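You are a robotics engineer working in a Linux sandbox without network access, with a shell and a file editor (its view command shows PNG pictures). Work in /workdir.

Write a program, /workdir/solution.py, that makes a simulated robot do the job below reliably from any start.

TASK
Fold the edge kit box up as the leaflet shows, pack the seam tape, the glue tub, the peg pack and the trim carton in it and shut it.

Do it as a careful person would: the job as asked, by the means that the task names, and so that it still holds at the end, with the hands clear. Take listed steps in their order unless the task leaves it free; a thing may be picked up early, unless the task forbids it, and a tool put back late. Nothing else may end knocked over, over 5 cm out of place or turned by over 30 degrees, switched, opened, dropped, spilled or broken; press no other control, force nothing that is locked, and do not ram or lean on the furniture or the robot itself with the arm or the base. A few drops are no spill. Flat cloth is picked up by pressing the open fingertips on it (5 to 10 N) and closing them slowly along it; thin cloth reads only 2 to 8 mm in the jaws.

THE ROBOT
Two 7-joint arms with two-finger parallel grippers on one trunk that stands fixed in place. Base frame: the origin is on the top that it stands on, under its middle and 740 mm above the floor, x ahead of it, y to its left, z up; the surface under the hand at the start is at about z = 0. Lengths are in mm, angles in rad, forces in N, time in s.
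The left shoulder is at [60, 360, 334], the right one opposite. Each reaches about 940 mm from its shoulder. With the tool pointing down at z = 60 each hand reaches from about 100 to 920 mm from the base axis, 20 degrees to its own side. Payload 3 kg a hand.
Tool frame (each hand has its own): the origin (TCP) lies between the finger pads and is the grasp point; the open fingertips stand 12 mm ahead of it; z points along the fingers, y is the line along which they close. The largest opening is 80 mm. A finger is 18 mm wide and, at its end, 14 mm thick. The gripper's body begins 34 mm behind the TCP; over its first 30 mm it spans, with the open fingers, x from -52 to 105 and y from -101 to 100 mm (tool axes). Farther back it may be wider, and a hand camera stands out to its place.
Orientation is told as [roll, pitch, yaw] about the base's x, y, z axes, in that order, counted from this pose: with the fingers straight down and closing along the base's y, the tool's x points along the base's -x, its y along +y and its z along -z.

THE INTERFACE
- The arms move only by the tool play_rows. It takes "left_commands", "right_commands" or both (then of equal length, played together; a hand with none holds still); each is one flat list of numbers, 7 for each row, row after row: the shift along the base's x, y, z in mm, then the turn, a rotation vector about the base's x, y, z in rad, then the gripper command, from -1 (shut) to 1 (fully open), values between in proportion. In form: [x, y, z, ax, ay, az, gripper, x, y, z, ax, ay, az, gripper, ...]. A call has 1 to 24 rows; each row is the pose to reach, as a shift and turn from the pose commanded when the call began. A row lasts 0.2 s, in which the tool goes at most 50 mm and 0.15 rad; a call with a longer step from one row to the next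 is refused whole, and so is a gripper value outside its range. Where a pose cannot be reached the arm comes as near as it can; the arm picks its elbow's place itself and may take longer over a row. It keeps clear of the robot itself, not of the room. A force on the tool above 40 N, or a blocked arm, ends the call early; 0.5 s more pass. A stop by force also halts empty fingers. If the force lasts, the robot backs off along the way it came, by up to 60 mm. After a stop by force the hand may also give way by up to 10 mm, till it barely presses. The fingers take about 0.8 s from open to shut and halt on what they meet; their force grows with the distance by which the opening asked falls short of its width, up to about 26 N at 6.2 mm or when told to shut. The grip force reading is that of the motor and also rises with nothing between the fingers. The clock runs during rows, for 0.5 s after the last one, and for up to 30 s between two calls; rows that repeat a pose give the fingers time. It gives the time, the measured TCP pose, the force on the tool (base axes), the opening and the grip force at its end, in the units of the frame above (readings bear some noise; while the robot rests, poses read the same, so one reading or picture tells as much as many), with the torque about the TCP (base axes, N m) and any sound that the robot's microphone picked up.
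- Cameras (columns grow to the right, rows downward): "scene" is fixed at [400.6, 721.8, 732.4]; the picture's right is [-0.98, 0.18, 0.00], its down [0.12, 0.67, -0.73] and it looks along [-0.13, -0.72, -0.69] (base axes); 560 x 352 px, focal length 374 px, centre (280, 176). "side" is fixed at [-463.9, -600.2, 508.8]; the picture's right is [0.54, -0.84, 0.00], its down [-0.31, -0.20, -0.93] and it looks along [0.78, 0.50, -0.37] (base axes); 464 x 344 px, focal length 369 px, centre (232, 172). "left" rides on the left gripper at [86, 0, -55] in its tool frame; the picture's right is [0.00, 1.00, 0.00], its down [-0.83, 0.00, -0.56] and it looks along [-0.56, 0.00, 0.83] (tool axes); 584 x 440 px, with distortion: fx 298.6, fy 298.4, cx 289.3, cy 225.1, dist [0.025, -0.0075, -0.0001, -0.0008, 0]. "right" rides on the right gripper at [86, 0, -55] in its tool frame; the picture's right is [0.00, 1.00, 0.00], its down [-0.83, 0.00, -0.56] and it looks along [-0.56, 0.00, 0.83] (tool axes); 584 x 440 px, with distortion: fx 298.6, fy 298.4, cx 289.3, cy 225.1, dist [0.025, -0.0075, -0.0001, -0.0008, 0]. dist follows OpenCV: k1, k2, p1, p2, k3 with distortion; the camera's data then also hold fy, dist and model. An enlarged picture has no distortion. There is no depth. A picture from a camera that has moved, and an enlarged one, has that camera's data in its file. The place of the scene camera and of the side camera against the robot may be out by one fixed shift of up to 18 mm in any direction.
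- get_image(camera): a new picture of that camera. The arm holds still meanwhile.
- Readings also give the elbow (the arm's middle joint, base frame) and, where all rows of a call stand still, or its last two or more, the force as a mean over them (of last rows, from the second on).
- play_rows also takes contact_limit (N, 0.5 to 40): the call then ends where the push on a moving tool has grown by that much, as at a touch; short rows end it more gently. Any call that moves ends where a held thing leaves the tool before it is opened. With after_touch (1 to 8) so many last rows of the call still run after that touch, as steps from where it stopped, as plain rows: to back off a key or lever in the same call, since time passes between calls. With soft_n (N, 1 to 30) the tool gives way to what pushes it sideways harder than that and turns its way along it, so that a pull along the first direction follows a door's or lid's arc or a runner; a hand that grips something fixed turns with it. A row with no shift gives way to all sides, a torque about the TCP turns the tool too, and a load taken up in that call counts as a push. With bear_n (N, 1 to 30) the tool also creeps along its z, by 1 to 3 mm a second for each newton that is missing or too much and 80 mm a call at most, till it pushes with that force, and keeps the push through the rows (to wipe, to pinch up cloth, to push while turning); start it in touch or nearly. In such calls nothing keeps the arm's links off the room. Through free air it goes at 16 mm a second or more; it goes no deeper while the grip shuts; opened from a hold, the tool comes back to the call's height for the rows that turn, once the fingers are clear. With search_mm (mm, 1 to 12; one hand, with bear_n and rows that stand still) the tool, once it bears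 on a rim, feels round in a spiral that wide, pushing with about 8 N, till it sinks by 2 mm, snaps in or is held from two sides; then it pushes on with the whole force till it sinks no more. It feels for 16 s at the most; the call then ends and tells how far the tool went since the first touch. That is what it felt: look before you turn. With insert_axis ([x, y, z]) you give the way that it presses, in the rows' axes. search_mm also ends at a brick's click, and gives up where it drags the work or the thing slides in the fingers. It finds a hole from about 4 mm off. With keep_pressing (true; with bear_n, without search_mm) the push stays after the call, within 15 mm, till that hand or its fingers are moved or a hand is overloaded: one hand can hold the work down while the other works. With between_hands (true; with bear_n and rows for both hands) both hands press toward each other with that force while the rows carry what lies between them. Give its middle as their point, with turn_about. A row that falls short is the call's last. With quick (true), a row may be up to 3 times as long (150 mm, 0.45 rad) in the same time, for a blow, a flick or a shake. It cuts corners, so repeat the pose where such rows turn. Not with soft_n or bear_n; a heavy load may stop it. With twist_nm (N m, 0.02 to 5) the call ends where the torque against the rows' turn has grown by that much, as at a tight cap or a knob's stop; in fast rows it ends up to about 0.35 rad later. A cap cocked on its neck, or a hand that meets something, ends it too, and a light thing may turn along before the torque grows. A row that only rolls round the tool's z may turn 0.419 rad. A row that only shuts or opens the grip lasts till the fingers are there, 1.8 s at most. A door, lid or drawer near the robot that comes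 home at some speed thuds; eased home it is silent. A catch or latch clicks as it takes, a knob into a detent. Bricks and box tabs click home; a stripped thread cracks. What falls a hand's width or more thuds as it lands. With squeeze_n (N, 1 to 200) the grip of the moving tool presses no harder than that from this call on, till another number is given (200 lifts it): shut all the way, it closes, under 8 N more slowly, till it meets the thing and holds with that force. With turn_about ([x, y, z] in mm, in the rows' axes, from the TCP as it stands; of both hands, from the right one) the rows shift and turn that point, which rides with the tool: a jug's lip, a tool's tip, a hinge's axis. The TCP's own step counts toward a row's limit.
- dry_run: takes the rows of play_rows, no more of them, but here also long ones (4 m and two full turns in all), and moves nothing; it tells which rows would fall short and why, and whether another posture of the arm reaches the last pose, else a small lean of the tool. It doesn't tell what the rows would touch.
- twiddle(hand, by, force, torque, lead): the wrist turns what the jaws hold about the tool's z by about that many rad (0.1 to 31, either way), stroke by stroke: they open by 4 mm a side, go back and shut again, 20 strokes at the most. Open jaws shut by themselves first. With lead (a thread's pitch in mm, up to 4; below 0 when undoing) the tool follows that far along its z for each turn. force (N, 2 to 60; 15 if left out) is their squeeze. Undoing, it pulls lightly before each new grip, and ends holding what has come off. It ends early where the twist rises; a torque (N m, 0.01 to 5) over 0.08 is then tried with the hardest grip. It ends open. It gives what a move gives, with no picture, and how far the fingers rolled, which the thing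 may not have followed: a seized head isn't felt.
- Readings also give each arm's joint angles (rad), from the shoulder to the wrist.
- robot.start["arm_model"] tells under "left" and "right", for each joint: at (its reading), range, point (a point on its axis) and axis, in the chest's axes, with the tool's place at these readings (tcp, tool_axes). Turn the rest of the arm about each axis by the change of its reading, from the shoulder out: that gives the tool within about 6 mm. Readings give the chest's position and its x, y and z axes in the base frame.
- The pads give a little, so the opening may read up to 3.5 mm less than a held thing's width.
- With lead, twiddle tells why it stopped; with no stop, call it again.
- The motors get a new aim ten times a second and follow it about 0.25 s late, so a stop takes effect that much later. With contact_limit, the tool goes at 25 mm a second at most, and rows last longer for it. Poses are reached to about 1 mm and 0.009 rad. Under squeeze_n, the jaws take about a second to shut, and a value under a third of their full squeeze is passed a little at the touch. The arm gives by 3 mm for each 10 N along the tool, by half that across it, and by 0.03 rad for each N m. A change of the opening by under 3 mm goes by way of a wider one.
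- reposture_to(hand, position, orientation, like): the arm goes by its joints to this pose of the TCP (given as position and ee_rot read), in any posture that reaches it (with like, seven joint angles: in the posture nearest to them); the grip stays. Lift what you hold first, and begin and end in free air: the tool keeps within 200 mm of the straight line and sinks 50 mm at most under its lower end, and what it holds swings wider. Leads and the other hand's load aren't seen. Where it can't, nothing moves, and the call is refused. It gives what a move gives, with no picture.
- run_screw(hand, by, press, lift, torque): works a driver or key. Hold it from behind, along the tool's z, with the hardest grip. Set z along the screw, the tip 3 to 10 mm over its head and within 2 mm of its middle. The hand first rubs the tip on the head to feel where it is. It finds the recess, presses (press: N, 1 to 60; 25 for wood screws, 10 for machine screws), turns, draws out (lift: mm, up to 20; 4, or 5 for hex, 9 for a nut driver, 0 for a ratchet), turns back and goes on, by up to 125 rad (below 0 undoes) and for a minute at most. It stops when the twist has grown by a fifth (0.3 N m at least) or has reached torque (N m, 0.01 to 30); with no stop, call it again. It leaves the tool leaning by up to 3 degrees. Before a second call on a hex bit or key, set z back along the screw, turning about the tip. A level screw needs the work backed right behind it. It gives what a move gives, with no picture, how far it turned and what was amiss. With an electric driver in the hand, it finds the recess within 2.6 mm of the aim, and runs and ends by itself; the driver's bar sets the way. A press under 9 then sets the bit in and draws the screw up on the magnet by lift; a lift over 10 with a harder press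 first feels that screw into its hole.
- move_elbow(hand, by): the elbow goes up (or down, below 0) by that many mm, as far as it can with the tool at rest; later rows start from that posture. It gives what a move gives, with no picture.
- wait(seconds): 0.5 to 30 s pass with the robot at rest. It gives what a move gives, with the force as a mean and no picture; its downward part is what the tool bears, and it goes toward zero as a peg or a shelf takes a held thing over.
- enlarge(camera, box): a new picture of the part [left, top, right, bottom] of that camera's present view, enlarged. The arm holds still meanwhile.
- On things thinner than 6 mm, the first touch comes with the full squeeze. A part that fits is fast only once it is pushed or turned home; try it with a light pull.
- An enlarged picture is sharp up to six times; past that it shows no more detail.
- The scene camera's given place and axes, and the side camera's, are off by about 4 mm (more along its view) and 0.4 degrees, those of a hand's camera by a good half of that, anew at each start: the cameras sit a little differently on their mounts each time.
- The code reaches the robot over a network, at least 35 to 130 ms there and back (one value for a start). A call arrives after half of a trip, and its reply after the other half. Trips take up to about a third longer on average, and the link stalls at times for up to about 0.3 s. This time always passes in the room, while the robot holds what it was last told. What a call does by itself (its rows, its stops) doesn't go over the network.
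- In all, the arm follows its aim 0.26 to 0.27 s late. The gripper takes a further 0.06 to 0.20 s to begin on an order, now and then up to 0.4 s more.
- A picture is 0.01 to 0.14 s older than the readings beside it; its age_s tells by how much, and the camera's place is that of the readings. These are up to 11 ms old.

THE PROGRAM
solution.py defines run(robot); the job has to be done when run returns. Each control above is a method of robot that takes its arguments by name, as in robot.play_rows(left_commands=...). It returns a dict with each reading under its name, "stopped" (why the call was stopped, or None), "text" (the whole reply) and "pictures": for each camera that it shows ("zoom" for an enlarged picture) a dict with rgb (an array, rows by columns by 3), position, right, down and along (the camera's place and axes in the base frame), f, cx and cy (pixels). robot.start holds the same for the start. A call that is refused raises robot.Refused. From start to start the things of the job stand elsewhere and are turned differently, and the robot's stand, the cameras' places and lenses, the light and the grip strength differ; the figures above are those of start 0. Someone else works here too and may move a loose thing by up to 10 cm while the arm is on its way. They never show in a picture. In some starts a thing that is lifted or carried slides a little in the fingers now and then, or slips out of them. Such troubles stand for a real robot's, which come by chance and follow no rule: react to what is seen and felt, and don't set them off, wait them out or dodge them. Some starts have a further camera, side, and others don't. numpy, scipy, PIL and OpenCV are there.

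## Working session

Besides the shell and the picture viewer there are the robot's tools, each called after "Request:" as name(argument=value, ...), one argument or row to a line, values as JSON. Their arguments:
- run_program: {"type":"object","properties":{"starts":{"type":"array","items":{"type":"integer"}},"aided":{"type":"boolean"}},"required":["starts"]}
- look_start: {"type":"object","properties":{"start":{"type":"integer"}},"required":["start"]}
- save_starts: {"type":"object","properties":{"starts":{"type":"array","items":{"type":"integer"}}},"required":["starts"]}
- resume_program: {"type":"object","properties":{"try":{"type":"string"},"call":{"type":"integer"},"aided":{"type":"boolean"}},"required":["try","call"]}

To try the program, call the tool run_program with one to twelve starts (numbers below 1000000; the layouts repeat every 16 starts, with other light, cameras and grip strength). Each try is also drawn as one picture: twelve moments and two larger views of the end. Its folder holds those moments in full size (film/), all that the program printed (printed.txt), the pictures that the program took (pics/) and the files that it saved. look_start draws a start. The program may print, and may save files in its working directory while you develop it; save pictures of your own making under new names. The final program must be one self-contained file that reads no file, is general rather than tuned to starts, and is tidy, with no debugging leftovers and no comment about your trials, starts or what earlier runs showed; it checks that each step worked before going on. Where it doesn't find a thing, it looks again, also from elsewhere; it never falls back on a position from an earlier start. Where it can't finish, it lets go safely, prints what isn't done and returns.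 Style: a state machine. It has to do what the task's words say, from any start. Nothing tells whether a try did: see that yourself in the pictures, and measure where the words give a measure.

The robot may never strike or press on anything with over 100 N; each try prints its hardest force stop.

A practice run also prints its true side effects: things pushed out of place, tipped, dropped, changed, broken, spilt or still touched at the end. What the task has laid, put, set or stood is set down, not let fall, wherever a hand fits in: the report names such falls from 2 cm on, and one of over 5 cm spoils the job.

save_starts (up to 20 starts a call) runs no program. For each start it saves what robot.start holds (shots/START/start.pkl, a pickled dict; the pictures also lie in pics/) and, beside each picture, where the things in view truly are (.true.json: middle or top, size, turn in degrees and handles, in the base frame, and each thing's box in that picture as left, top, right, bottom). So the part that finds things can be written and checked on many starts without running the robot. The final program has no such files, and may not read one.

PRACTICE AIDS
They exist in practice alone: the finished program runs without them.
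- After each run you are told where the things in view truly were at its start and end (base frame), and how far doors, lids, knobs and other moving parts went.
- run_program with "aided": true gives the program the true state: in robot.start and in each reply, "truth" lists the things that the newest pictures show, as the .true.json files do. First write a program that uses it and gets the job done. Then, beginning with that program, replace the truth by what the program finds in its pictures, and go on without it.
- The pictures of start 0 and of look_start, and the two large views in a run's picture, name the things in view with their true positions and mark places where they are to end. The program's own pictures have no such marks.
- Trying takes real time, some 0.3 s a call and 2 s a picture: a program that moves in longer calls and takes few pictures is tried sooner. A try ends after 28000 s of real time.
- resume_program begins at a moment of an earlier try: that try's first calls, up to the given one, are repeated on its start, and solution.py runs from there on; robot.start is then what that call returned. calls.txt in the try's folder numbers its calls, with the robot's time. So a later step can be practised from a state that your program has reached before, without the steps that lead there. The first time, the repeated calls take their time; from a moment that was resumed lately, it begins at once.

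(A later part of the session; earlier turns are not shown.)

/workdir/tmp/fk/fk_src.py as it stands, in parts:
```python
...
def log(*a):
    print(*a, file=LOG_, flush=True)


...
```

Request:
run_program(
  starts=[0,1,3,6,8,10],
  aided=true,
)

```text
start 0: the program ran to its end; ended at 239 s after 134 calls; force stops 0; side effects: glue tub was let fall 2 cm into its place; picture: runs/061_start0/film.png
truly, at the start (base frame, mm): edge kit box middle [216.0, 85.0, 2.0], turned 27.0 degrees; seam tape middle [191.0, -189.0, 10.0], turned -6.0 degrees; edge kit box inside top [215.0, 87.0, 3.0], turned 27.0 degrees; glue tub middle [266.0, -281.0, 12.0], turned -82.0 degrees; peg pack middle [83.0, -235.0, 11.0], turned 92.0 degrees; trim carton middle [406.0, -227.0, 10.0], turned 148.0 degrees; box leaflet middle [580.0, 83.0, 133.0], turned -99.0 degrees; fabric bolt middle [464.0, -480.0, 20.0], turned -89.0 degrees; edge kit box right front ear middle [363.0, 40.0, 2.0], turned to -0.0 degrees (shut 90.0, open 0.0); edge kit box inner wall middle [289.0, -59.0, 2.0], turned to 0.0 degrees (shut 90.0, open 0.0); edge kit box wall top middle [276.0, -34.0, 2.0], turned to -0.0 degrees (shut 90.0, open 0.0); edge kit box right side middle [315.0, 135.0, 2.0], turned to 0.0 degrees (shut 90.0, open 0.0); edge kit box front wall middle [264.0, -10.0, 2.0], turned to -0.0 degrees (shut 90.0, open 0.0)
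truly, at the end (base frame, mm): edge kit box middle [216.0, 85.0, 2.0], turned 27.0 degrees; seam tape middle [448.0, -392.0, 10.0], turned -5.0 degrees; edge kit box inside top [215.0, 87.0, 3.0], turned 27.0 degrees; glue tub middle [532.0, -389.0, 12.0], turned -80.0 degrees; peg pack middle [83.0, -235.0, 11.0], turned 92.0 degrees; trim carton middle [372.0, -388.0, 10.0], turned 90.0 degrees; edge kit box right side middle [315.0, 135.0, 2.0], turned to 0.0 degrees (shut 90.0, open 0.0); edge kit box right back ear middle [267.0, 230.0, 2.0], turned to 0.0 degrees (shut 90.0, open 0.0); edge kit box right front ear middle [363.0, 40.0, 2.0], turned to -0.0 degrees (shut 90.0, open 0.0); edge kit box back wall middle [167.0, 180.0, 2.0], turned to -0.0 degrees (shut 90.0, open 0.0); edge kit box right lid wing middle [210.0, 318.0, 2.0], turned to 0.0 degrees (shut 90.0, open 0.0); edge kit box front wall middle [264.0, -10.0, 2.0], turned to -0.0 degrees (shut 90.0, open 0.0); box leaflet middle [580.0, 83.0, 133.0], turned -99.0 degrees; edge kit box wall top middle [276.0, -34.0, 2.0], turned to -0.0 degrees (shut 90.0, open 0.0); fabric bolt middle [465.0, -486.0, 20.0], turned -88.0 degrees; edge kit box lid middle [122.0, 270.0, 2.0], turned to 0.0 degrees (shut 90.0, open 0.0)
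truly, parts that move: edge kit box right front ear turns from 90 (shut) to 0 (open) degrees: -0 at the start, -0 to -0 on the way, -0 at the end; edge kit box inner wall turns from 90 (shut) to 0 (open) degrees: 0 at the start, 0 to 0 on the way, 0 at the end; edge kit box wall top turns from 90 (shut) to 0 (open) degrees: -0 at the start, -0 to -0 on the way, -0 at the end; edge kit box right side turns from 90 (shut) to 0 (open) degrees: 0 at the start, 0 to 0 on the way, 0 at the end; edge kit box front wall turns from 90 (shut) to 0 (open) degrees: -0 at the start, -0 to -0 on the way, -0 at the end; edge kit box right back ear turns from 90 (shut) to 0 (open) degrees: 0 at the start, 0 to 0 on the way, 0 at the end; edge kit box back wall turns from 90 (shut) to 0 (open) degrees: -0 at the start, -0 to -0 on the way, -0 at the end; edge kit box right lid wing turns from 90 (shut) to 0 (open) degrees: 0 at the start, 0 to 0 on the way, 0 at the end
Could not clear the table: no hand reaches the peg pack.
Could not clear the table: no hand reaches the peg pack.
Not done: clear the table, fold up the left side, fold up the right side, turn in the right front ear, turn in the left front ear, roll and lock the front wall, turn in the back ears, crease the flap, crease the left wing, crease the right wing, lift the lid, raise the back wall, pack the seam tape, pack the glue tub, pack the peg pack, pack the trim carton, shut the lid.

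start 1: the program ran to its end; ended at 411 s after 200 calls; force stops 1, the hardest at 40 N; side effects: none; picture: runs/061_start1/film.png
truly, at the start (base frame, mm): edge kit box middle [246.0, -175.0, 2.0], turned 19.0 degrees; seam tape middle [248.0, -511.0, 10.0], turned 173.0 degrees; edge kit box inside top [245.0, -173.0, 3.0], turned 19.0 degrees; glue tub middle [141.0, -576.0, 12.0], turned -8.0 degrees; peg pack middle [412.0, -487.0, 11.0], turned 135.0 degrees; trim carton middle [255.0, -629.0, 10.0], turned 100.0 degrees; box leaflet middle [570.0, -217.0, 133.0], turned -91.0 degrees; edge kit box right back ear middle [316.0, -39.0, 2.0], turned to 0.0 degrees (shut 90.0, open 0.0); edge kit box inner wall middle [299.0, -328.0, 2.0], turned to 0.0 degrees (shut 90.0, open 0.0); edge kit box right side middle [351.0, -138.0, 2.0], turned to 0.0 degrees (shut 90.0, open 0.0); edge kit box wall top middle [290.0, -302.0, 2.0], turned to -0.0 degrees (shut 90.0, open 0.0); edge kit box right front ear middle [386.0, -240.0, 2.0], turned to -0.0 degrees (shut 90.0, open 0.0); edge kit box right lid wing middle [272.0, 57.0, 2.0], turned to 0.0 degrees (shut 90.0, open 0.0); edge kit box front wall middle [280.0, -275.0, 2.0], turned to -0.0 degrees (shut 90.0, open 0.0); edge kit box left front ear middle [176.0, -313.0, 2.0], turned to -0.0 degrees (shut 90.0, open 0.0); edge kit box back wall middle [211.0, -75.0, 2.0], turned to -0.0 degrees (shut 90.0, open 0.0)
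truly, at the end (base frame, mm): edge kit box middle [264.0, -51.0, 2.0], turned 12.0 degrees; seam tape middle [360.0, -587.0, 10.0], turned 172.0 degrees; edge kit box inside top [264.0, -50.0, 3.0], turned 12.0 degrees; glue tub middle [365.0, -671.0, 12.0], turned -9.0 degrees; peg pack middle [381.0, -485.0, 11.0], turned 135.0 degrees; trim carton middle [255.0, -629.0, 10.0], turned 100.0 degrees; edge kit box right front ear middle [341.0, -118.0, 30.0], turned to 83.7 degrees (shut 90.0, open 0.0); edge kit box right side middle [352.0, -32.0, 26.0], turned to 81.3 degrees (shut 90.0, open 0.0); edge kit box right back ear middle [330.0, 71.0, 26.0], turned to -1.0 degrees (shut 90.0, open 0.0); edge kit box wall top middle [292.0, -182.0, 2.0], turned to 0.0 degrees (shut 90.0, open 0.0); edge kit box front wall middle [287.0, -155.0, 2.0], turned to 0.0 degrees (shut 90.0, open 0.0); edge kit box inner wall middle [298.0, -209.0, 2.0], turned to 0.0 degrees (shut 90.0, open 0.0); edge kit box left front ear middle [197.0, -176.0, 26.0], turned to -1.0 degrees (shut 90.0, open 0.0); edge kit box back wall middle [242.0, 53.0, 2.0], turned to -0.0 degrees (shut 90.0, open 0.0); edge kit box left side middle [175.0, -71.0, 26.0], turned to 79.0 degrees (shut 90.0, open 0.0); edge kit box left back ear middle [152.0, 33.0, 25.0], turned to -1.0 degrees (shut 90.0, open 0.0)
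truly, parts that move: edge kit box right back ear turns from 90 (shut) to 0 (open) degrees: 0 at the start, -8.5 to 0.2 on the way, -1 at the end; edge kit box inner wall turns from 90 (shut) to 0 (open) degrees: 0 at the start, 0 to 0 on the way, 0 at the end; edge kit box right side turns from 90 (shut) to 0 (open) degrees: 0 at the start, 0 to 138.6 on the way, 81.3 at the end; edge kit box wall top turns from 90 (shut) to 0 (open) degrees: -0 at the start, -0 to -0 on the way, 0 at the end; edge kit box right front ear turns from 90 (shut) to 0 (open) degrees: -0 at the start, -8.5 to 141.2 on the way, 83.7 at the end; edge kit box right lid wing turns from 90 (shut) to 0 (open) degrees: 0 at the start, 0 to 0.1 on the way, 0.1 at the end; edge kit box front wall turns from 90 (shut) to 0 (open) degrees: -0 at the start, -0 to 0.1 on the way, 0 at the end; edge kit box left front ear turns from 90 (shut) to 0 (open) degrees: -0 at the start, -3.3 to 0.1 on the way, -1 at the end
Could not fold up the left side: stopped in row 10 (right hand): the force on the tool passed its limit at 40 N (the readings are from after the stop); the commanded pose is now the measured one.
Could not turn in the right front ear: the finger missed the right ear.
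Could not turn in the right front ear: the finger missed the right ear.
Not done: turn in the right front ear, turn in the left front ear, roll and lock the front wall, turn in the back ears, crease the flap, crease the left wing, crease the right wing, lift the lid, raise the back wall, pack the seam tape, pack the glue tub, pack the peg pack, pack the trim carton, shut the lid.

start 3: the program ran to its end; ended at 270 s after 150 calls; force stops 1, the hardest at 40 N; side effects: none; picture: runs/061_start3/film.png
truly, at the start (base frame, mm): edge kit box middle [210.0, 135.0, 2.0], turned 2.0 degrees; seam tape middle [400.0, -66.0, 10.0], turned -66.0 degrees; edge kit box inside top [210.0, 136.0, 3.0], turned 2.0 degrees; glue tub middle [193.0, -132.0, 12.0], turned -114.0 degrees; peg pack middle [88.0, -177.0, 11.0], turned -46.0 degrees; trim carton middle [286.0, -130.0, 10.0], turned 150.0 degrees; box leaflet middle [596.0, 262.0, 133.0], turned -84.0 degrees; fabric bolt middle [464.0, -380.0, 20.0], turned -89.0 degrees; edge kit box right side middle [321.0, 139.0, 2.0], turned to 0.0 degrees (shut 90.0, open 0.0); edge kit box right front ear middle [325.0, 31.0, 2.0], turned to -0.0 degrees (shut 90.0, open 0.0); edge kit box right back ear middle [318.0, 244.0, 2.0], turned to 0.0 degrees (shut 90.0, open 0.0)
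truly, at the end (base frame, mm): edge kit box middle [268.0, -42.0, 2.0], turned 1.0 degrees; seam tape middle [447.0, -288.0, 10.0], turned -67.0 degrees; edge kit box inside top [268.0, -40.0, 3.0], turned 1.0 degrees; glue tub middle [488.0, -190.0, 12.0], turned -114.0 degrees; peg pack middle [603.0, -260.0, 11.0], turned -90.0 degrees; trim carton middle [528.0, -264.0, 10.0], turned 91.0 degrees; edge kit box left side middle [157.0, -44.0, 2.0], turned to 0.1 degrees (shut 90.0, open 0.0); edge kit box right side middle [379.0, -40.0, 2.0], turned to 0.3 degrees (shut 90.0, open 0.0); edge kit box back wall middle [267.0, 64.0, 2.0], turned to 0.0 degrees (shut 90.0, open 0.0); edge kit box right back ear middle [378.0, 65.0, 2.0], turned to 0.2 degrees (shut 90.0, open 0.0); edge kit box left front ear middle [159.0, -151.0, 2.0], turned to 0.0 degrees (shut 90.0, open 0.0); edge kit box left back ear middle [156.0, 62.0, 2.0], turned to 0.1 degrees (shut 90.0, open 0.0); edge kit box front wall middle [270.0, -148.0, 2.0], turned to 0.1 degrees (shut 90.0, open 0.0); edge kit box right front ear middle [381.0, -148.0, 2.0], turned to 0.0 degrees (shut 90.0, open 0.0); edge kit box lid middle [265.0, 165.0, 2.0], turned to 0.0 degrees (shut 90.0, open 0.0); edge kit box right lid wing middle [366.0, 170.0, 2.0], turned to 0.1 degrees (shut 90.0, open 0.0)
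truly, parts that move: edge kit box right side turns from 90 (shut) to 0 (open) degrees: 0 at the start, 0 to 0.3 on the way, 0.3 at the end; edge kit box right front ear turns from 90 (shut) to 0 (open) degrees: -0 at the start, -0 to -0 on the way, 0 at the end; edge kit box right back ear turns from 90 (shut) to 0 (open) degrees: 0 at the start, 0 to 0.2 on the way, 0.2 at the end; edge kit box back wall turns from 90 (shut) to 0 (open) degrees: -0 at the start, -0 to 0.1 on the way, 0 at the end; edge kit box right lid wing turns from 90 (shut) to 0 (open) degrees: 0 at the start, 0 to 0.1 on the way, 0.1 at the end; edge kit box front wall turns from 90 (shut) to 0 (open) degrees: -0 at the start, -0 to 0.2 on the way, 0.1 at the end; edge kit box wall top turns from 90 (shut) to 0 (open) degrees: -0 at the start, -0 to -0 on the way, -0 at the end; edge kit box inner wall turns from 90 (shut) to 0 (open) degrees: 0 at the start, 0 to 0 on the way, -0 at the end
Could not fold up the left side: a pose is out of reach.
Could not fold up the left side: stopped in row 1 (left hand): the force on the tool passed its limit at 40 N (the readings are from after the stop); the commanded pose is now the measured one.
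Not done: fold up the left side, fold up the right side, turn in the right front ear, turn in the left front ear, roll and lock the front wall, turn in the back ears, crease the flap, crease the left wing, crease the right wing, lift the lid, raise the back wall, pack the seam tape, pack the glue tub, pack the peg pack, pack the trim carton, shut the lid.

start 6: the program ran to its end; ended at 170 s after 194 calls; force stops 0; side effects: none; picture: runs/061_start6/film.png
truly, at the start (base frame, mm): edge kit box middle [248.0, -240.0, 2.0], turned 24.0 degrees; seam tape middle [192.0, -581.0, 10.0], turned 39.0 degrees; edge kit box inside top [247.0, -238.0, 3.0], turned 24.0 degrees; glue tub middle [450.0, -432.0, 12.0], turned -145.0 degrees; peg pack middle [79.0, -573.0, 11.0], turned -171.0 degrees; trim carton middle [317.0, -471.0, 10.0], turned -146.0 degrees; box leaflet middle [600.0, -224.0, 133.0], turned -91.0 degrees; edge kit box right side middle [350.0, -195.0, 2.0], turned to 0.0 degrees (shut 90.0, open 0.0); edge kit box right back ear middle [307.0, -98.0, 2.0], turned to 0.0 degrees (shut 90.0, open 0.0); edge kit box right front ear middle [393.0, -293.0, 2.0], turned to -0.0 degrees (shut 90.0, open 0.0); edge kit box right lid wing middle [255.0, -6.0, 2.0], turned to 0.0 degrees (shut 90.0, open 0.0); edge kit box back wall middle [205.0, -143.0, 2.0], turned to -0.0 degrees (shut 90.0, open 0.0); edge kit box front wall middle [291.0, -337.0, 2.0], turned to -0.0 degrees (shut 90.0, open 0.0); edge kit box wall top middle [302.0, -362.0, 2.0], turned to -0.0 degrees (shut 90.0, open 0.0)
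truly, at the end (base frame, mm): edge kit box middle [248.0, -240.0, 2.0], turned 24.0 degrees; seam tape middle [192.0, -581.0, 10.0], turned 39.0 degrees; edge kit box inside top [247.0, -238.0, 3.0], turned 24.0 degrees; glue tub middle [450.0, -432.0, 12.0], turned -145.0 degrees; peg pack middle [261.0, -676.0, 11.0], turned -171.0 degrees; trim carton middle [343.0, -488.0, 10.0], turned -146.0 degrees; edge kit box right lid wing middle [255.0, -6.0, 2.0], turned to 0.0 degrees (shut 90.0, open 0.0); fabric bolt middle [464.0, 340.0, 20.0], turned -91.0 degrees; edge kit box lid flap middle [125.0, 38.0, 2.0], turned to 0.0 degrees (shut 90.0, open 0.0); edge kit box lid middle [164.0, -50.0, 2.0], turned to 0.0 degrees (shut 90.0, open 0.0); edge kit box right back ear middle [307.0, -98.0, 2.0], turned to 0.0 degrees (shut 90.0, open 0.0); edge kit box inner wall middle [313.0, -388.0, 2.0], turned to 0.0 degrees (shut 90.0, open 0.0); edge kit box wall top middle [302.0, -362.0, 2.0], turned to -0.0 degrees (shut 90.0, open 0.0); fabric bolt middle [465.0, -783.0, 20.0], turned -88.0 degrees; edge kit box front wall middle [291.0, -337.0, 2.0], turned to -0.0 degrees (shut 90.0, open 0.0); edge kit box left front ear middle [190.0, -383.0, 2.0], turned to -0.0 degrees (shut 90.0, open 0.0)
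truly, parts that move: edge kit box right side turns from 90 (shut) to 0 (open) degrees: 0 at the start, 0 to 0 on the way, 0 at the end; edge kit box right back ear turns from 90 (shut) to 0 (open) degrees: 0 at the start, 0 to 0 on the way, 0 at the end; edge kit box right front ear turns from 90 (shut) to 0 (open) degrees: -0 at the start, -0 to -0 on the way, -0 at the end; edge kit box right lid wing turns from 90 (shut) to 0 (open) degrees: 0 at the start, 0 to 0 on the way, 0 at the end; edge kit box back wall turns from 90 (shut) to 0 (open) degrees: -0 at the start, -0 to -0 on the way, -0 at the end; edge kit box front wall turns from 90 (shut) to 0 (open) degrees: -0 at the start, -0 to -0 on the way, -0 at the end; edge kit box wall top turns from 90 (shut) to 0 (open) degrees: -0 at the start, -0 to -0 on the way, -0 at the end; edge kit box inner wall turns from 90 (shut) to 0 (open) degrees: 0 at the start, 0 to 0 on the way, 0 at the end
Could not clear the table: no hand reaches the seam tape or the peg pack.
Could not clear the table: no hand reaches the seam tape.
Not done: clear the table, fold up the left side, fold up the right side, turn in the right front ear, turn in the left front ear, roll and lock the front wall, turn in the back ears, crease the flap, crease the left wing, crease the right wing, lift the lid, raise the back wall, pack the seam tape, pack the glue tub, pack the peg pack, pack the trim carton, shut the lid.

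start 8: the program ran to its end; ended at 225 s after 121 calls; force stops 0; side effects: peg pack was let fall 3 cm into its place; picture: runs/061_start8/film.png
truly, at the start (base frame, mm): edge kit box middle [211.0, 160.0, 2.0], turned 6.0 degrees; seam tape middle [334.0, -270.0, 10.0], turned -30.0 degrees; edge kit box inside top [210.0, 161.0, 3.0], turned 6.0 degrees; glue tub middle [98.0, -51.0, 12.0], turned 179.0 degrees; peg pack middle [213.0, -150.0, 11.0], turned 180.0 degrees; trim carton middle [59.0, -200.0, 10.0], turned -179.0 degrees; box leaflet middle [567.0, 170.0, 133.0], turned -90.0 degrees; fabric bolt middle [414.0, -430.0, 20.0], turned -89.0 degrees; edge kit box right side middle [321.0, 172.0, 2.0], turned to 0.0 degrees (shut 90.0, open 0.0); edge kit box right front ear middle [333.0, 65.0, 2.0], turned to -0.0 degrees (shut 90.0, open 0.0); edge kit box right back ear middle [309.0, 277.0, 2.0], turned to 0.0 degrees (shut 90.0, open 0.0); edge kit box right lid wing middle [288.0, 380.0, 2.0], turned to 0.0 degrees (shut 90.0, open 0.0)
truly, at the end (base frame, mm): edge kit box middle [211.0, 160.0, 2.0], turned 6.0 degrees; seam tape middle [372.0, -348.0, 10.0], turned -30.0 degrees; edge kit box inside top [210.0, 161.0, 3.0], turned 6.0 degrees; glue tub middle [456.0, -342.0, 12.0], turned 179.0 degrees; peg pack middle [291.0, -192.0, 11.0], turned -147.0 degrees; trim carton middle [59.0, -200.0, 10.0], turned -179.0 degrees; fabric bolt middle [415.0, -438.0, 20.0], turned -87.0 degrees; edge kit box inner wall middle [228.0, -1.0, 2.0], turned to 0.0 degrees (shut 90.0, open 0.0); edge kit box wall top middle [225.0, 26.0, 2.0], turned to -0.0 degrees (shut 90.0, open 0.0); edge kit box right front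 ear middle [333.0, 65.0, 2.0], turned to -0.0 degrees (shut 90.0, open 0.0); edge kit box front wall middle [222.0, 54.0, 2.0], turned to -0.0 degrees (shut 90.0, open 0.0); edge kit box right lid wing middle [288.0, 380.0, 2.0], turned to 0.0 degrees (shut 90.0, open 0.0); edge kit box right back ear middle [309.0, 277.0, 2.0], turned to 0.0 degrees (shut 90.0, open 0.0); edge kit box left front ear middle [112.0, 41.0, 2.0], turned to -0.0 degrees (shut 90.0, open 0.0); box leaflet middle [567.0, 170.0, 133.0], turned -90.0 degrees; edge kit box lid middle [188.0, 366.0, 2.0], turned to 0.0 degrees (shut 90.0, open 0.0)
truly, parts that move: edge kit box right side turns from 90 (shut) to 0 (open) degrees: 0 at the start, 0 to 0 on the way, 0 at the end; edge kit box right front ear turns from 90 (shut) to 0 (open) degrees: -0 at the start, -0 to -0 on the way, -0 at the end; edge kit box right back ear turns from 90 (shut) to 0 (open) degrees: 0 at the start, 0 to 0 on the way, 0 at the end; edge kit box right lid wing turns from 90 (shut) to 0 (open) degrees: 0 at the start, 0 to 0 on the way, 0 at the end; edge kit box front wall turns from 90 (shut) to 0 (open) degrees: -0 at the start, -0 to -0 on the way, -0 at the end; edge kit box wall top turns from 90 (shut) to 0 (open) degrees: -0 at the start, -0 to -0 on the way, -0 at the end; edge kit box inner wall turns from 90 (shut) to 0 (open) degrees: 0 at the start, 0 to 0 on the way, 0 at the end; edge kit box back wall turns from 90 (shut) to 0 (open) degrees: -0 at the start, -0 to -0 on the way, -0 at the end
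Could not clear the table: play_rows was refused: row 1 steps farther than a row can; nothing moved.
Could not clear the table: a pose is out of reach.
Could not draw the hands back: a pose is out of reach.
Not done: clear the table, fold up the left side, fold up the right side, turn in the right front ear, turn in the left front ear, roll and lock the front wall, turn in the back ears, crease the flap, crease the left wing, crease the right wing, lift the lid, raise the back wall, pack the seam tape, pack the glue tub, pack the peg pack, pack the trim carton, shut the lid.

start 10: the program ran to its end; ended at 253 s after 139 calls; force stops 0; side effects: none; picture: runs/061_start10/film.png
truly, at the start (base frame, mm): edge kit box middle [215.0, 172.0, 2.0], turned -2.0 degrees; seam tape middle [43.0, -121.0, 10.0], turned 37.0 degrees; edge kit box inside top [215.0, 174.0, 3.0], turned -2.0 degrees; glue tub middle [254.0, -109.0, 12.0], turned -107.0 degrees; peg pack middle [298.0, -269.0, 11.0], turned -113.0 degrees; trim carton middle [3.0, -223.0, 10.0], turned 152.0 degrees; box leaflet middle [520.0, 246.0, 133.0], turned -80.0 degrees; fabric bolt middle [414.0, -430.0, 20.0], turned -89.0 degrees; edge kit box right side middle [326.0, 169.0, 2.0], turned to 0.0 degrees (shut 90.0, open 0.0); edge kit box right front ear middle [322.0, 61.0, 2.0], turned to -0.0 degrees (shut 90.0, open 0.0); edge kit box right back ear middle [329.0, 275.0, 2.0], turned to 0.0 degrees (shut 90.0, open 0.0)
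truly, at the end (base frame, mm): edge kit box middle [215.0, 172.0, 2.0], turned -2.0 degrees; seam tape middle [457.0, -341.0, 10.0], turned 55.0 degrees; edge kit box inside top [215.0, 174.0, 3.0], turned -2.0 degrees; glue tub middle [375.0, -336.0, 12.0], turned -106.0 degrees; peg pack middle [535.0, -325.0, 11.0], turned -90.0 degrees; trim carton middle [3.0, -223.0, 10.0], turned 152.0 degrees; edge kit box right side middle [326.0, 169.0, 2.0], turned to 0.0 degrees (shut 90.0, open 0.0); box leaflet middle [520.0, 246.0, 133.0], turned -80.0 degrees; edge kit box right back ear middle [329.0, 275.0, 2.0], turned to 0.0 degrees (shut 90.0, open 0.0); edge kit box right front ear middle [322.0, 61.0, 2.0], turned to -0.0 degrees (shut 90.0, open 0.0); edge kit box back wall middle [218.0, 279.0, 2.0], turned to -0.0 degrees (shut 90.0, open 0.0); edge kit box front wall middle [211.0, 66.0, 2.0], turned to -0.0 degrees (shut 90.0, open 0.0); edge kit box wall top middle [211.0, 38.0, 2.0], turned to -0.0 degrees (shut 90.0, open 0.0); edge kit box inner wall middle [210.0, 11.0, 2.0], turned to 0.0 degrees (shut 90.0, open 0.0); edge kit box left side middle [104.0, 176.0, 2.0], turned to 0.0 degrees (shut 90.0, open 0.0); edge kit box right lid wing middle [322.0, 380.0, 2.0], turned to 0.0 degrees (shut 90.0, open 0.0)
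truly, parts that move: edge kit box right side turns from 90 (shut) to 0 (open) degrees: 0 at the start, 0 to 0 on the way, 0 at the end; edge kit box right front ear turns from 90 (shut) to 0 (open) degrees: -0 at the start, -0 to -0 on the way, -0 at the end; edge kit box right back ear turns from 90 (shut) to 0 (open) degrees: 0 at the start, 0 to 0 on the way, 0 at the end; edge kit box front wall turns from 90 (shut) to 0 (open) degrees: -0 at the start, -0 to -0 on the way, -0 at the end; edge kit box wall top turns from 90 (shut) to 0 (open) degrees: -0 at the start, -0 to -0 on the way, -0 at the end; edge kit box back wall turns from 90 (shut) to 0 (open) degrees: -0 at the start, -0 to -0 on the way, -0 at the end; edge kit box inner wall turns from 90 (shut) to 0 (open) degrees: 0 at the start, 0 to 0 on the way, 0 at the end; edge kit box right lid wing turns from 90 (shut) to 0 (open) degrees: 0 at the start, 0 to 0 on the way, 0 at the end
Could not clear the table: the seam tape is not between the fingers.
Could not clear the table: no hand reaches the trim carton.
Not done: clear the table, fold up the left side, fold up the right side, turn in the right front ear, turn in the left front ear, roll and lock the front wall, turn in the back ears, crease the flap, crease the left wing, crease the right wing, lift the lid, raise the back wall, pack the seam tape, pack the glue tub, pack the peg pack, pack the trim carton, shut the lid.
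```

```bash
cd /workdir; cat runs/061_start0/log.txt | cut -c1-260 | head -120
```

```text
=== find everything | call 0 t0 real 0
1 t2 tour:4<survey:2   L(555.2,-9.8,307.2) w79.9 |  
2 t5 tour:10<survey:2   L(400.3,149.7,317.6) w79.9 R(400.7,-280.1,318.0) w80.0 |  
5 t8 tour:10<survey:2   L(294.5,20.1,346.3) w79.9 R(293.5,-329.8,345.9) w80.0 |  
8 t12 tour:10<survey:2   L(293.8,309.8,316.0) F(0.5,0.9,-0.3) w79.9 R(293.8,-30.1,316.7) F(1.1,-0.3,-0.3) w80.0 |  
11 t16 tour:12<survey:2   L(310.0,170.1,248.0) F(0.2,-1.2,0.4) w79.9 R(310.0,-170.3,247.4) w80.0 |  
12 t18 tour:12<survey:2 reposture_to  L(309.8,170.3,248.2) F(0.1,0.3,-1.0) w79.9 |  
13 t19 tour:12<survey:2 reposture_to  R(310.0,-170.0,248.2) F(0.8,0.2,-0.6) w80.0 |  
  FIT survey (215.1,85.0,26.9) n1169 0.99 err(-0.5,0.2,0.0) 
  leaflet (584.0,84.0,-9.0) wall 720.0 seam tape(192.0,-188.0,0.0) glue tub(264.0,-280.0,0.0) peg pack(84.0,-236.0,-90.0) trim carton(404.0,-228.0,-30.0)
=== clear the table | call 15 t19 real 26
16 t24 move_one:5<clear_table:5   L(320.2,224.7,318.3) F(-0.8,0.5,0.6) w79.9 |  (215.8,85.1,26.8)
17 reachable_grip:3<move_one:7 dry []
18 t28 take:3<park:5   R(403.8,-228.6,117.9) w61.0 |  
  SPOT trim carton 1.61 (406.0,-227.0,-32.0) moved(2.0,1.0) err(0.0,0.0) 0 z[0.0, 20.0] tilt0 pic [(19, 'right')]
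20 t31 take:8<park:5   R(405.9,-227.5,32.1) w61.0 |  
21 t33 take:9<park:5   R(406.1,-226.9,7.7) w61.0 |  
22 t35 take:11<park:5   R(406.2,-226.8,7.7) w44.1 |  
23 t36 take:14<park:5   R(405.7,-226.7,39.1) F(-1.0,0.3,0.2) w44.1 |  
24 t40 convey:1<park:6   R(371.1,-388.3,39.4) F(-2.0,2.6,0.0) w44.1 |  
25 t42 lower:3<set_down:2   R(372.1,-387.0,14.9) w44.1 |  
26 t44 lower:4<set_down:2   R(371.9,-387.7,7.9) w44.1 |   touch
27 t45 release:1<set_down:3   R(371.9,-387.7,7.8) w61.1 |  
28 t48 set_down:5<park:7   R(372.3,-388.4,117.0) w61.1 |  
  SPOT trim carton 1.38 (371.0,-389.0,-90.0) moved(-1.0,-1.0) err(-1.0,-1.0) 0 z[0.0, 20.0] tilt0 pic [(29, 'right')]
30 t50 set_down:7<park:7   R(365.0,-388.6,187.9) w61.1 |  
31 t52 move_one:5<clear_table:5   L(319.9,224.7,318.3) w79.9 |  (215.9,85.1,26.8)
32 t55 move_one:4<clear_table:5   L(122.0,32.5,247.9) w79.9 R(-31.5,-269.6,247.3) F(0.2,0.9,0.8) w79.9 |  (215.7,85.1,26.9)
33 t57 move_one:4<clear_table:5 reposture_to  R(-31.6,-269.8,247.6) w79.9 |  (215.7,85.1,26.9)
34 t60 move_one:5<clear_table:5   L(320.3,225.7,317.4) F(-0.1,0.7,1.1) w79.9 |  (215.8,85.1,26.8)
35 reachable_grip:3<move_one:7 dry []
36 t63 take:3<fetch:6   R(203.2,-150.0,110.0) w69.7 |  
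  SPOT seam tape 1.79 (191.0,-189.0,0.0) moved(-1.0,-1.0) err(0.0,0.0) 0 z[0.0, 19.0] tilt0 pic [(37, 'right')]
38 t66 take:8<fetch:6   R(190.6,-190.5,32.5) w69.7 |  
39 t68 take:9<fetch:6   R(191.2,-190.2,8.3) F(-0.4,0.1,1.1) w69.7 |  
40 t69 take:11<fetch:6   R(191.1,-190.2,8.3) w55.3 |  
41 t71 take:14<fetch:6   R(191.4,-190.5,40.2) w55.3 |  
42 t74 convey:1<fetch:7   R(303.9,-170.1,39.8) F(0.5,0.4,-0.9) w55.3 |  
43 t75 lower:3<set_down:2   R(303.7,-170.2,16.5) F(0.4,1.3,-1.0) w55.3 |  
44 t78 lower:4<set_down:2   R(303.8,-169.4,8.2) w55.3 |   touch
45 t79 release:1<set_down:3   R(303.8,-169.4,8.2) w70.1 |  
46 t82 set_down:5<fetch:8   R(313.7,-130.5,110.3) w70.1 |  
  SPOT seam tape 1.78 (304.0,-168.0,0.0) moved(0.0,0.0) err(0.0,0.0) 0 z[0.0, 19.0] tilt0 pic [(47, 'right')]
48 t84 set_down:7<fetch:8   R(314.0,-129.7,180.4) w70.1 |  
49 t87 move_one:12<clear_table:5   L(122.5,33.3,248.2) w79.9 R(-31.9,-270.0,247.4) F(0.8,-1.0,-0.3) w80.0 |  (215.7,85.1,26.9)
50 t88 move_one:12<clear_table:5 reposture_to  R(-31.7,-270.4,247.3) w80.0 |  (215.7,85.1,26.9)
51 t91 move_one:5<clear_table:5   L(320.2,224.8,318.0) w79.9 |  (215.8,85.1,26.8)
52 reachable_grip:3<move_one:7 dry []
53 t94 take:3<park:5   R(304.2,-167.4,117.8) w70.0 |  
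  SPOT seam tape 1.88 (304.0,-168.0,0.0) moved(0.0,0.0) err(0.0,0.0) 0 z[0.0, 19.0] tilt0 pic [(54, 'right')]
55 t96 take:8<park:5   R(304.8,-167.4,31.8) w70.0 |  
56 t98 take:9<park:5   R(304.3,-167.8,8.4) w70.0 |  
57 t100 take:11<park:5   R(304.3,-167.3,8.3) w54.7 |  
58 t102 take:14<park:5   R(304.0,-167.4,39.7) F(1.3,-0.2,0.0) w54.7 |  
59 t106 convey:1<park:6   R(447.9,-391.2,39.9) F(-0.7,1.0,0.6) w54.7 |  
60 t108 lower:3<set_down:2   R(448.6,-392.5,16.0) F(-0.5,0.6,0.7) w54.7 |  
61 t110 lower:4<set_down:2   R(447.8,-391.7,8.2) F(0.0,1.0,0.3) w54.7 |   touch
62 t112 release:1<set_down:3   R(447.8,-391.7,8.2) w69.8 |  
63 t114 set_down:5<park:7   R(448.3,-392.0,117.2) F(0.1,0.8,0.7) w69.8 |  
  SPOT seam tape 1.56 (448.0,-392.0,0.0) moved(0.0,0.0) err(0.0,0.0) 0 z[0.0, 19.0] tilt0 pic [(64, 'right')]
65 t116 set_down:7<park:7   R(365.4,-392.6,186.8) w69.8 |  
66 t118 move_one:5<clear_table:5   L(320.0,224.8,318.0) w79.9 |  (215.9,85.1,26.8)
67 t122 move_one:4<clear_table:5   L(122.5,33.2,247.7) F(1.3,-0.2,-0.8) w79.9 R(-31.2,-269.4,249.3) w80.1 |  (215.7,85.1,26.9)
68 t123 move_one:4<clear_table:5 reposture_to  R(-31.7,-270.0,248.4) w80.1 |  (215.7,85.1,26.9)
69 t126 move_one:5<clear_table:5   L(319.8,224.6,317.9) w79.9 |  (215.8,85.1,26.8)
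70 reachable_grip:3<move_one:7 dry []
71 t130 take:3<fetch:6   R(292.3,-252.4,109.3) F(-0.3,0.4,-1.0) w65.9 |  
  SPOT glue tub 1.62 (266.0,-282.0,0.0) moved(2.0,-2.0) err(0.0,-1.0) 0 z[0.0, 23.0] tilt0 pic [(72, 'right')]
73 t132 take:8<fetch:6   R(264.9,-282.9,35.3) F(-1.4,0.6,-0.1) w65.9 |  
74 t134 take:9<fetch:6   R(265.4,-283.1,6.5) w65.9 |  
75 t136 take:11<fetch:6   R(265.4,-283.1,6.5) w48.9 |  
76 t138 take:14<fetch:6   R(265.6,-282.4,39.6) F(-0.7,0.7,0.5) w48.9 |  
77 t140 convey:1<fetch:7   R(347.2,-245.3,38.8) w48.9 |  
78 t142 lower:3<set_down:2   R(347.8,-244.6,15.4) F(1.0,-0.1,-0.7) w48.9 |  
79 t144 lower:4<set_down:2   R(347.3,-244.6,6.6) F(1.0,0.1,0.1) w48.9 |   touch
80 t145 release:1<set_down:3   R(347.3,-244.6,6.6) w65.7 |  
81 t148 set_down:5<fetch:8   R(375.7,-216.0,109.6) F(0.9,-0.1,0.8) w65.7 |  
  SPOT glue tub 1.64 (348.0,-244.0,0.0) moved(0.0,0.0) err(-1.0,-1.0) 0 z[0.0, 23.0] tilt0 pic [(82, 'right')]
83 t150 set_down:7<fetch:8   R(361.5,-216.0,180.3) F(0.4,-0.9,0.4) w65.7 |  
84 t154 move_one:12<clear_table:5   L(121.7,33.8,247.9) F(0.5,-1.0,0.2) w79.9 R(-30.8,-270.3,247.2) F(-0.8,0.6,0.6) w79.5 |  (215.7,85.1,26.9)
85 t155 move_one:12<clear_table:5 reposture_to  L(121.9,33.9,247.9) F(-1.6,-0.9,-0.5) w79.9 R(-31.0,-270.6,248.1) F(-1.1,-1.0,0.2) w79.5 |  (215.7,85.1,26.9)
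86 t158 move_one:5<clear_table:5   L(321.2,225.4,317.9) w79.9 |  (215.8,85.1,26.8)
87 reachable_grip:3<move_one:7 dry []
88 t161 take:3<park:5   R(347.8,-244.1,117.3) w65.8 |  
  SPOT glue tub 1.64 (348.0,-245.0,0.0) moved(0.0,-1.0) err(-1.0,-2.0) 0 z[0.0, 23.0] tilt0 pic [(89, 'right')]
90 t163 take:8<park:5   R(347.5,-244.8,35.9) w65.8 |  
91 t165 take:9<park:5   R(347.5,-244.6,7.2) w65.8 |  
92 t167 take:11<park:5   R(347.5,-244.6,7.3) w48.1 |  
93 t169 take:14<park:5   R(347.2,-244.6,39.2) F(0.8,0.5,-0.5) w48.1 |  
94 t173 convey:1<park:6   R(532.3,-395.3,39.6) F(-0.2,2.3,-0.6) w48.1 |  
95 t175 lower:3<set_down:2   R(531.7,-394.7,31.4) F(0.3,3.2,-0.8) w48.1 |   touch
96 t176 release:1<set_down:3   R(531.5,-395.6,31.2) w66.5 |  
97 t179 set_down:5<park:7   R(531.8,-396.8,117.3) F(-1.0,-0.7,-0.5) w66.5 |  
  SPOT glue tub 1.32 (532.0,-390.0,0.0) moved(0.0,6.0) err(0.0,-1.0) 0 z[0.0, 23.0] tilt0 pic [(98, 'right')]
99 t181 set_down:7<park:7   R(364.4,-397.5,187.7) w66.5 |  
100 t183 move_one:5<clear_table:5   L(321.0,225.2,317.9) w79.9 |  (215.9,85.1,26.8)
101 t186 move_one:4<clear_table:5   L(122.6,33.0,247.5) F(0.3,1.1,0.0) w79.9 R(-31.0,-270.1,247.6) w79.9 |  (215.7,85.1,26.9)
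102 t188 move_one:4<clear_table:5 reposture_to  R(-31.3,-270.5,247.7) w79.9 |  (215.7,85.1,26.9)
103 t191 move_one:5<clear_table:5   L(319.5,224.8,319.2) w79.9 |  (215.8,85.1,26.8)
104 t194 move_one:4<clear_table:5   L(123.1,33.4,247.1) w79.9 R(-31.2,-270.4,247.8) w79.9 |  (215.7,85.1,26.9)
105 t198 move_one:5<clear_table:5   R(-154.6,-645.4,318.8) F(0.4,-0.2,1.1) w79.9 |  (215.7,85.1,26.9)
106 reachable_grip:3<move_one:7 dry [('left hand would fall short', "row 3, 4 (row 3: the arm would meet the robot's body; short by 79.0 mm and 0.0 rad; no clear posture reaches the last pose from here; it does with the tool turn")]
107 reachable_grip:3<move_one:7 dry [('left hand would fall short', "row 4, 5 (row 4: the arm would meet the robot's body; short by 18.0 mm and 0.0 rad; no clear posture reaches the last pose from here; it does with the tool turn")]
108 reachable_grip:3<move_one:7 dry [('left hand would fall short', "row 4, 5 (row 4: the arm would meet the robot's body; short by 12.0 mm and 0.0 rad; another posture of the arm reaches the last pose)")]
*** TROUBLE in clear the table: no hand reaches the peg pack
109 t201 tour:4<recover:5   L(310.2,170.0,308.0) w79.9 |  
110 t205 tour:10<recover:5   L(400.2,39.1,318.2) w79.9 R(399.8,-389.0,317.3) w79.9 |  
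113 t208 tour:10<recover:5   L(324.2,-90.9,346.4) F(-0.9,-0.8,0.9) w79.9 R(323.9,-548.9,345.8) F(-0.1,-0.2,-1.2) w79.9 |  
116 t213 tour:10<recover:5   L(323.9,309.3,317.3) w79.9 R(323.5,-28.7,316.0) F(-0.4,-1.1,-0.3) w79.9 |  
119 t217 tour:12<recover:5   L(309.2,170.5,247.1) w79.9 R(309.9,-170.3,247.7) w79.9 |  
120 t218 tour:12<recover:5 reposture_to  L(310.4,170.2,248.1) w79.9 |  
121 t219 tour:12<recover:5 reposture_to  R(310.2,-169.9,248.2) F(0.1,0.4,1.0) w79.9 |  
124 t221 look:2<recover:6   L(122.9,33.7,248.3) w79.9 R(-31.9,-269.6,248.2) F(0.1,-0.5,-1.1) w79.9 |  (215.7,85.1,26.9)
  FIT ok 0.1s (215.0,85.2,26.9) n334 1.00 err(-0.5,0.5,0.0) 
=== clear the table | call 126 t221 real 236
127 t225 move_one:5<clear_table:5   L(319.6,224.9,317.3) F(0.1,1.5,-0.3) w79.9 |  (215.8,85.1,26.8)
128 t228 move_one:4<clear_table:5   L(123.0,32.8,248.0) F(0.3,-1.3,-0.1) w79.9 R(-31.2,-270.4,247.9) w79.9 |  (215.7,85.1,26.9)
129 t231 move_one:5<clear_table:5   L(320.0,225.2,318.1) F(-0.0,-0.3,-1.1) w79.9 |  (215.8,85.1,26.8)
130 t235 move_one:4<clear_table:5   L(122.5,33.3,248.1) F(0.4,-0.5,1.0) w79.9 R(-31.2,-270.4,247.8) F(-0.4,1.1,-1.1) w79.9 |  (215.7,85.1,26.9)
131 t239 move_one:5<clear_table:5   R(-153.3,-645.0,318.2) w79.9 |  (215.7,85.1,26.9)
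```

```bash
cd /workdir; cat > G.sh <<'E'
#!/bin/bash
# ./G.sh run start [before] [after] : context around troubles
grep -n -B${3:-8} -A${4:-1} '^\*\*\*\|REFUSED' runs/$1_start$2/log.txt | cut -d- -f2- | sed -e 's/ F([-0-1]\{1,2\}\.[0-9],[-0-1]\{1,2\}\.[0-9],[-0-1]\{1,2\}\.[0-9])//g' | cut -c1-${W:-250}
E
chmod +x G.sh; ./G.sh 061 1 10 6; echo; ./G.sh 061 3 10 6
```

```text
96 t185 lift_edge:9<crease:8   L(44.9,45.6,4.5) F(-5.2,3.4,23.3) w0.2 R(-150.6,-19.2,1.4) w80.0 |  (269.0,-48.8,0.2)
97 t186 lift_edge:9<crease:8   L(44.9,45.6,4.5) F(-6.3,3.6,24.1) w0.2 R(-151.1,-19.2,1.8) w80.0 |  (269.0,-48.8,0.2)
98 t187 lift_edge:9<crease:8   L(45.0,45.6,4.5) F(-6.0,4.2,23.4) w0.2 R(-151.7,-20.0,1.6) w80.0 |  (269.0,-48.8,0.2)
99 t189 lift_edge:10<crease:8   L(45.0,45.4,4.5) F(-5.6,2.6,24.1) w0.2 R(-146.7,-19.8,1.4) w80.0 |  (269.2,-48.8,0.3) touch
100 t191 lift_edge:12<crease:8   L(44.9,45.5,4.8) F(-4.0,2.9,23.9) w0.2 R(-145.9,-19.8,1.2) F(-5.2,-0.6,0.4) w79.9 |  (269.8,-49.2,0.2)
101 t194 lift_edge:14<crease:8   L(44.9,45.4,4.8) F(-0.7,1.1,24.9) w0.2 R(-144.3,-19.9,3.0) F(-6.4,-1.4,0.3) w79.8 | LS=4 (270.9,-49.3,0.5)
102 t195 lift_edge:17<crease:8   L(44.7,45.5,4.8) F(0.3,1.7,24.3) w0.2 R(-145.1,-19.8,3.7) F(-5.4,-3.0,0.0) w80.4 |  (271.8,-49.8,0.8)
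103 t197 lift_edge:21<crease:8   L(44.9,45.8,4.6) F(2.8,1.6,22.9) w0.2 R(-143.6,-19.3,10.1) F(-7.4,-4.9,-2.9) w80.4 | LS=12 (272.9,-50.0,1.1)
104 t200 lift_edge:21<crease:8   L(44.5,45.7,4.4) F(4.0,1.7,25.0) w0.2 R(-137.3,-16.5,26.7) F(-7.8,-2.9,0.5) w80.4 | LS=32 (274.7,-50.8,1.9)
105 t203 crease:12<fold_side:4   L(44.5,45.8,5.9) F(-0.4,0.7,6.5) w0.2 R(-95.6,-12.7,48.3) w80.4 | LS=42 (275.9,-51.0,2.2) STOP stopped in row 10 (right hand): the force on the tool passed its limit at 40 N (the readings are from after the stop); the
100:*** TROUBLE in fold up the left side: stopped in row 10 (right hand): the force on the tool passed its limit at 40 N (the readings are from after the stop); the commanded pose is now the measured one
106 t206 let_go:7<recover:1   L(44.7,42.1,7.9) F(-0.1,-1.3,3.0) w11.7 |  (276.2,-47.9,2.5)
107 t208 let_go:8<recover:1   L(50.3,50.6,42.9) w12.0 |  (276.2,-47.9,2.5)
108 t209 let_go:7<recover:1   R(-96.5,-15.5,48.6) w80.4 |  (276.2,-47.9,2.5)
109 t211 let_go:8<recover:1   R(-102.9,-14.9,89.0) w80.4 |  (276.1,-47.8,2.5)
110 t214 let_go:9<recover:1   L(50.1,49.6,188.7) w12.0 R(-102.4,-15.7,187.9) w80.4 |  (276.2,-47.9,2.5)
111 t218 look:2<recover:6   L(42.9,216.3,247.8) w80.1 R(28.0,-123.6,247.5) w80.4 |  (276.2,-47.8,2.5)
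-
163 t331 hold_side:5<fold_front_ear:1   L(89.2,25.8,23.8) w35.9 |  (268.0,-50.0,-0.5)
164 t333 hold_side:6<fold_front_ear:1   L(86.5,24.2,23.7) w2.9 | RS=90 (267.1,-49.6,-0.5)
165 t336 carry:1<fold_front_ear:2   L(87.0,24.3,24.5) w2.9 |  (265.6,-51.4,11.6)
  FIT ok 0.1s (265.2,-52.1,11.5) n149 0.87 err(-0.6,-0.6,-0.1) RS=89/90 LS=80/79
168 t339 turn_ear:12<fold_front_ear:4   R(82.5,-128.5,85.6) w45.0 |  (265.7,-51.6,11.7)
169 t341 turn_ear:13<fold_front_ear:4   R(82.8,-127.9,31.2) w45.0 |  (265.7,-51.8,11.7)
170 t346 turn_ear:15<fold_front_ear:4   R(24.2,-58.0,27.4) w44.7 | RFE=140 (266.0,-51.8,11.8)
171 t351 turn_ear:16<fold_front_ear:4 wait  |  (266.0,-51.8,11.8)
172 t353 turn_ear:18<fold_front_ear:4   R(26.0,-109.7,27.9) w44.9 | RFE=81 (265.7,-51.8,11.7)
173 t355 turn_ear:19<fold_front_ear:4   R(25.4,-110.2,88.1) w44.9 |  (265.7,-51.8,11.7)
167:*** TROUBLE in turn in the right front ear: the finger missed the right ear
174 t356 let_go:7<recover:1   L(86.8,24.4,24.3) w14.8 | RS=82 (265.8,-51.4,11.7)
175 t358 let_go:8<recover:1   L(88.8,33.8,62.7) w14.8 |  (263.6,-51.3,11.7)
176 t360 let_go:7<recover:1   R(27.5,-111.1,88.1) w56.9 |  (263.6,-51.3,11.7)
177 t362 let_go:8<recover:1   R(27.5,-119.9,127.7) w56.9 |  (263.6,-51.3,11.7)
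178 t365 let_go:9<recover:1   L(89.6,33.9,189.4) w14.8 R(27.3,-119.3,188.1) w56.9 |  (263.6,-51.3,11.7)
179 t367 look:2<recover:6   L(90.2,208.4,247.9) w80.0 R(21.2,-125.6,249.2) w80.1 |  (263.5,-51.3,11.8)
-
185 t379 hold_side:5<fold_front_ear:1   L(89.0,24.3,23.9) w35.7 |  (263.5,-51.2,11.8)
186 t382 hold_side:6<fold_front_ear:1   L(86.9,24.5,24.1) w3.0 | RS=90 (262.2,-51.9,12.1)
187 t382 carry:1<fold_front_ear:2   L(86.7,24.1,24.8) w3.0 |  (265.9,-51.9,12.1)
  FIT ok 0.1s (265.7,-52.5,12.0) n154 0.90 err(-0.4,-0.5,-0.1) RFE=81/81 RS=89/89 LS=80/79
190 t386 turn_ear:12<fold_front_ear:4   R(82.2,-126.8,86.1) w45.0 |  (266.1,-52.0,12.0)
191 t388 turn_ear:13<fold_front_ear:4   R(82.3,-126.0,30.5) w45.0 |  (266.1,-52.0,12.0)
192 t392 turn_ear:15<fold_front_ear:4   R(24.2,-57.0,27.8) w44.9 | RFE=141 (266.0,-51.8,12.1)
193 t397 turn_ear:16<fold_front_ear:4 wait  |  (266.0,-51.8,12.1)
194 t400 turn_ear:18<fold_front_ear:4   R(25.4,-109.8,28.8) w45.0 | RFE=84 (266.1,-52.0,12.0)
195 t402 turn_ear:19<fold_front_ear:4   R(26.0,-109.0,87.7) w45.0 |  (266.1,-52.0,12.0)
189:*** TROUBLE in turn in the right front ear: the finger missed the right ear
196 t403 let_go:7<give_up:2   L(86.7,24.0,24.8) w14.8 | RS=82 (265.8,-52.0,12.2)
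197 t405 let_go:8<give_up:2   L(88.6,33.8,63.6) w14.8 |  (264.1,-51.1,12.2)
198 t407 let_go:7<give_up:2   R(27.5,-110.2,87.7) w57.1 |  (264.1,-51.1,12.2)
199 t409 let_go:8<give_up:2   R(26.7,-118.8,127.3) w57.1 |  (264.1,-51.1,12.2)
200 t411 let_go:9<give_up:2   L(88.2,33.9,188.0) w14.8 R(26.6,-119.3,187.3) w57.1 |  (264.1,-51.1,12.2)
=== END state=turn in the right front ear call 200 t411 real 490

134 t241 carry_blank:16<bring:11   R(0.2,-82.3,6.6) F(-1.0,-0.5,3.0) w56.9 |  (268.1,-48.2,0.6)
135 t243 carry_blank:17<bring:11   R(1.6,-81.7,5.9) F(0.7,0.5,3.8) w80.0 |  (267.0,-48.7,0.4)
136 t245 look:2<carry_blank:19   R(0.7,-81.5,109.0) w79.9 |  (267.0,-48.7,0.4)
137 t248 look:2<carry_blank:19   L(44.3,218.0,247.7) w79.5 R(42.0,-121.7,247.3) w79.9 |  (267.1,-48.6,0.4)
  FIT ok 0.1s (266.8,-49.4,0.4) n423 0.99 err(-0.3,-0.8,0.0) 
140 t253 crease:4<fold_side:4   L(44.4,44.2,84.5) w0.1 R(-153.6,-20.8,69.7) w79.9 |  (267.0,-48.5,0.3)
141 t255 hold_down:2<crease:5   L(44.8,44.6,15.7) w0.1 |  (267.0,-48.5,0.3)
142 t256 hold_down:3<crease:5   L(44.8,44.5,7.2) w0.1 |  (267.0,-48.5,0.3) touch
143 t258 hold_down:5<crease:5   L(44.8,44.4,4.7) F(-3.6,3.2,19.5) w0.1 |  (267.0,-48.5,0.3)
144 t259 lift_edge:8<crease:8   L(44.8,44.4,4.7) F(-3.6,2.8,25.7) w0.1 R(-153.1,-21.4,58.6) w79.9 |  (267.0,-48.5,0.3) out of reach, approached as far as the arm can: row 2 (row 2: joint 1, 4 at its end (1 is at
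139:*** TROUBLE in fold up the left side: a pose is out of reach
145 t260 let_go:7<recover:1   L(44.8,40.7,6.6) F(-4.3,2.9,26.9) w6.4 |  (267.8,-46.2,0.5) STOP stopped in row 1 (left hand): the force on the tool passed its limit at 40 N (the readings are from after the stop); the commanded pose is now the mea
141:*** TROUBLE in recovery: stopped in row 1 (left hand): the force on the tool passed its limit at 40 N (the readings are from after the stop); the commanded pose is now the measured one
146 t262 let_go:7<give_up:2   L(45.1,36.5,8.6) F(0.1,-1.3,2.4) w17.3 |  (268.0,-42.6,0.8)
147 t264 let_go:8<give_up:2   L(50.9,43.6,43.6) w17.9 |  (268.2,-42.0,0.9)
148 t265 let_go:7<give_up:2   R(-154.4,-26.5,58.5) w79.9 |  (268.2,-42.0,0.9)
149 t267 let_go:8<give_up:2   R(-154.0,-26.2,98.3) w79.9 |  (268.2,-42.0,0.9)
150 t270 let_go:9<give_up:2   L(50.7,44.1,188.9) w17.9 R(-153.8,-26.4,187.9) w79.9 |  (268.2,-42.0,0.9)
=== END state=fold up the left side call 150 t270 real 308
```

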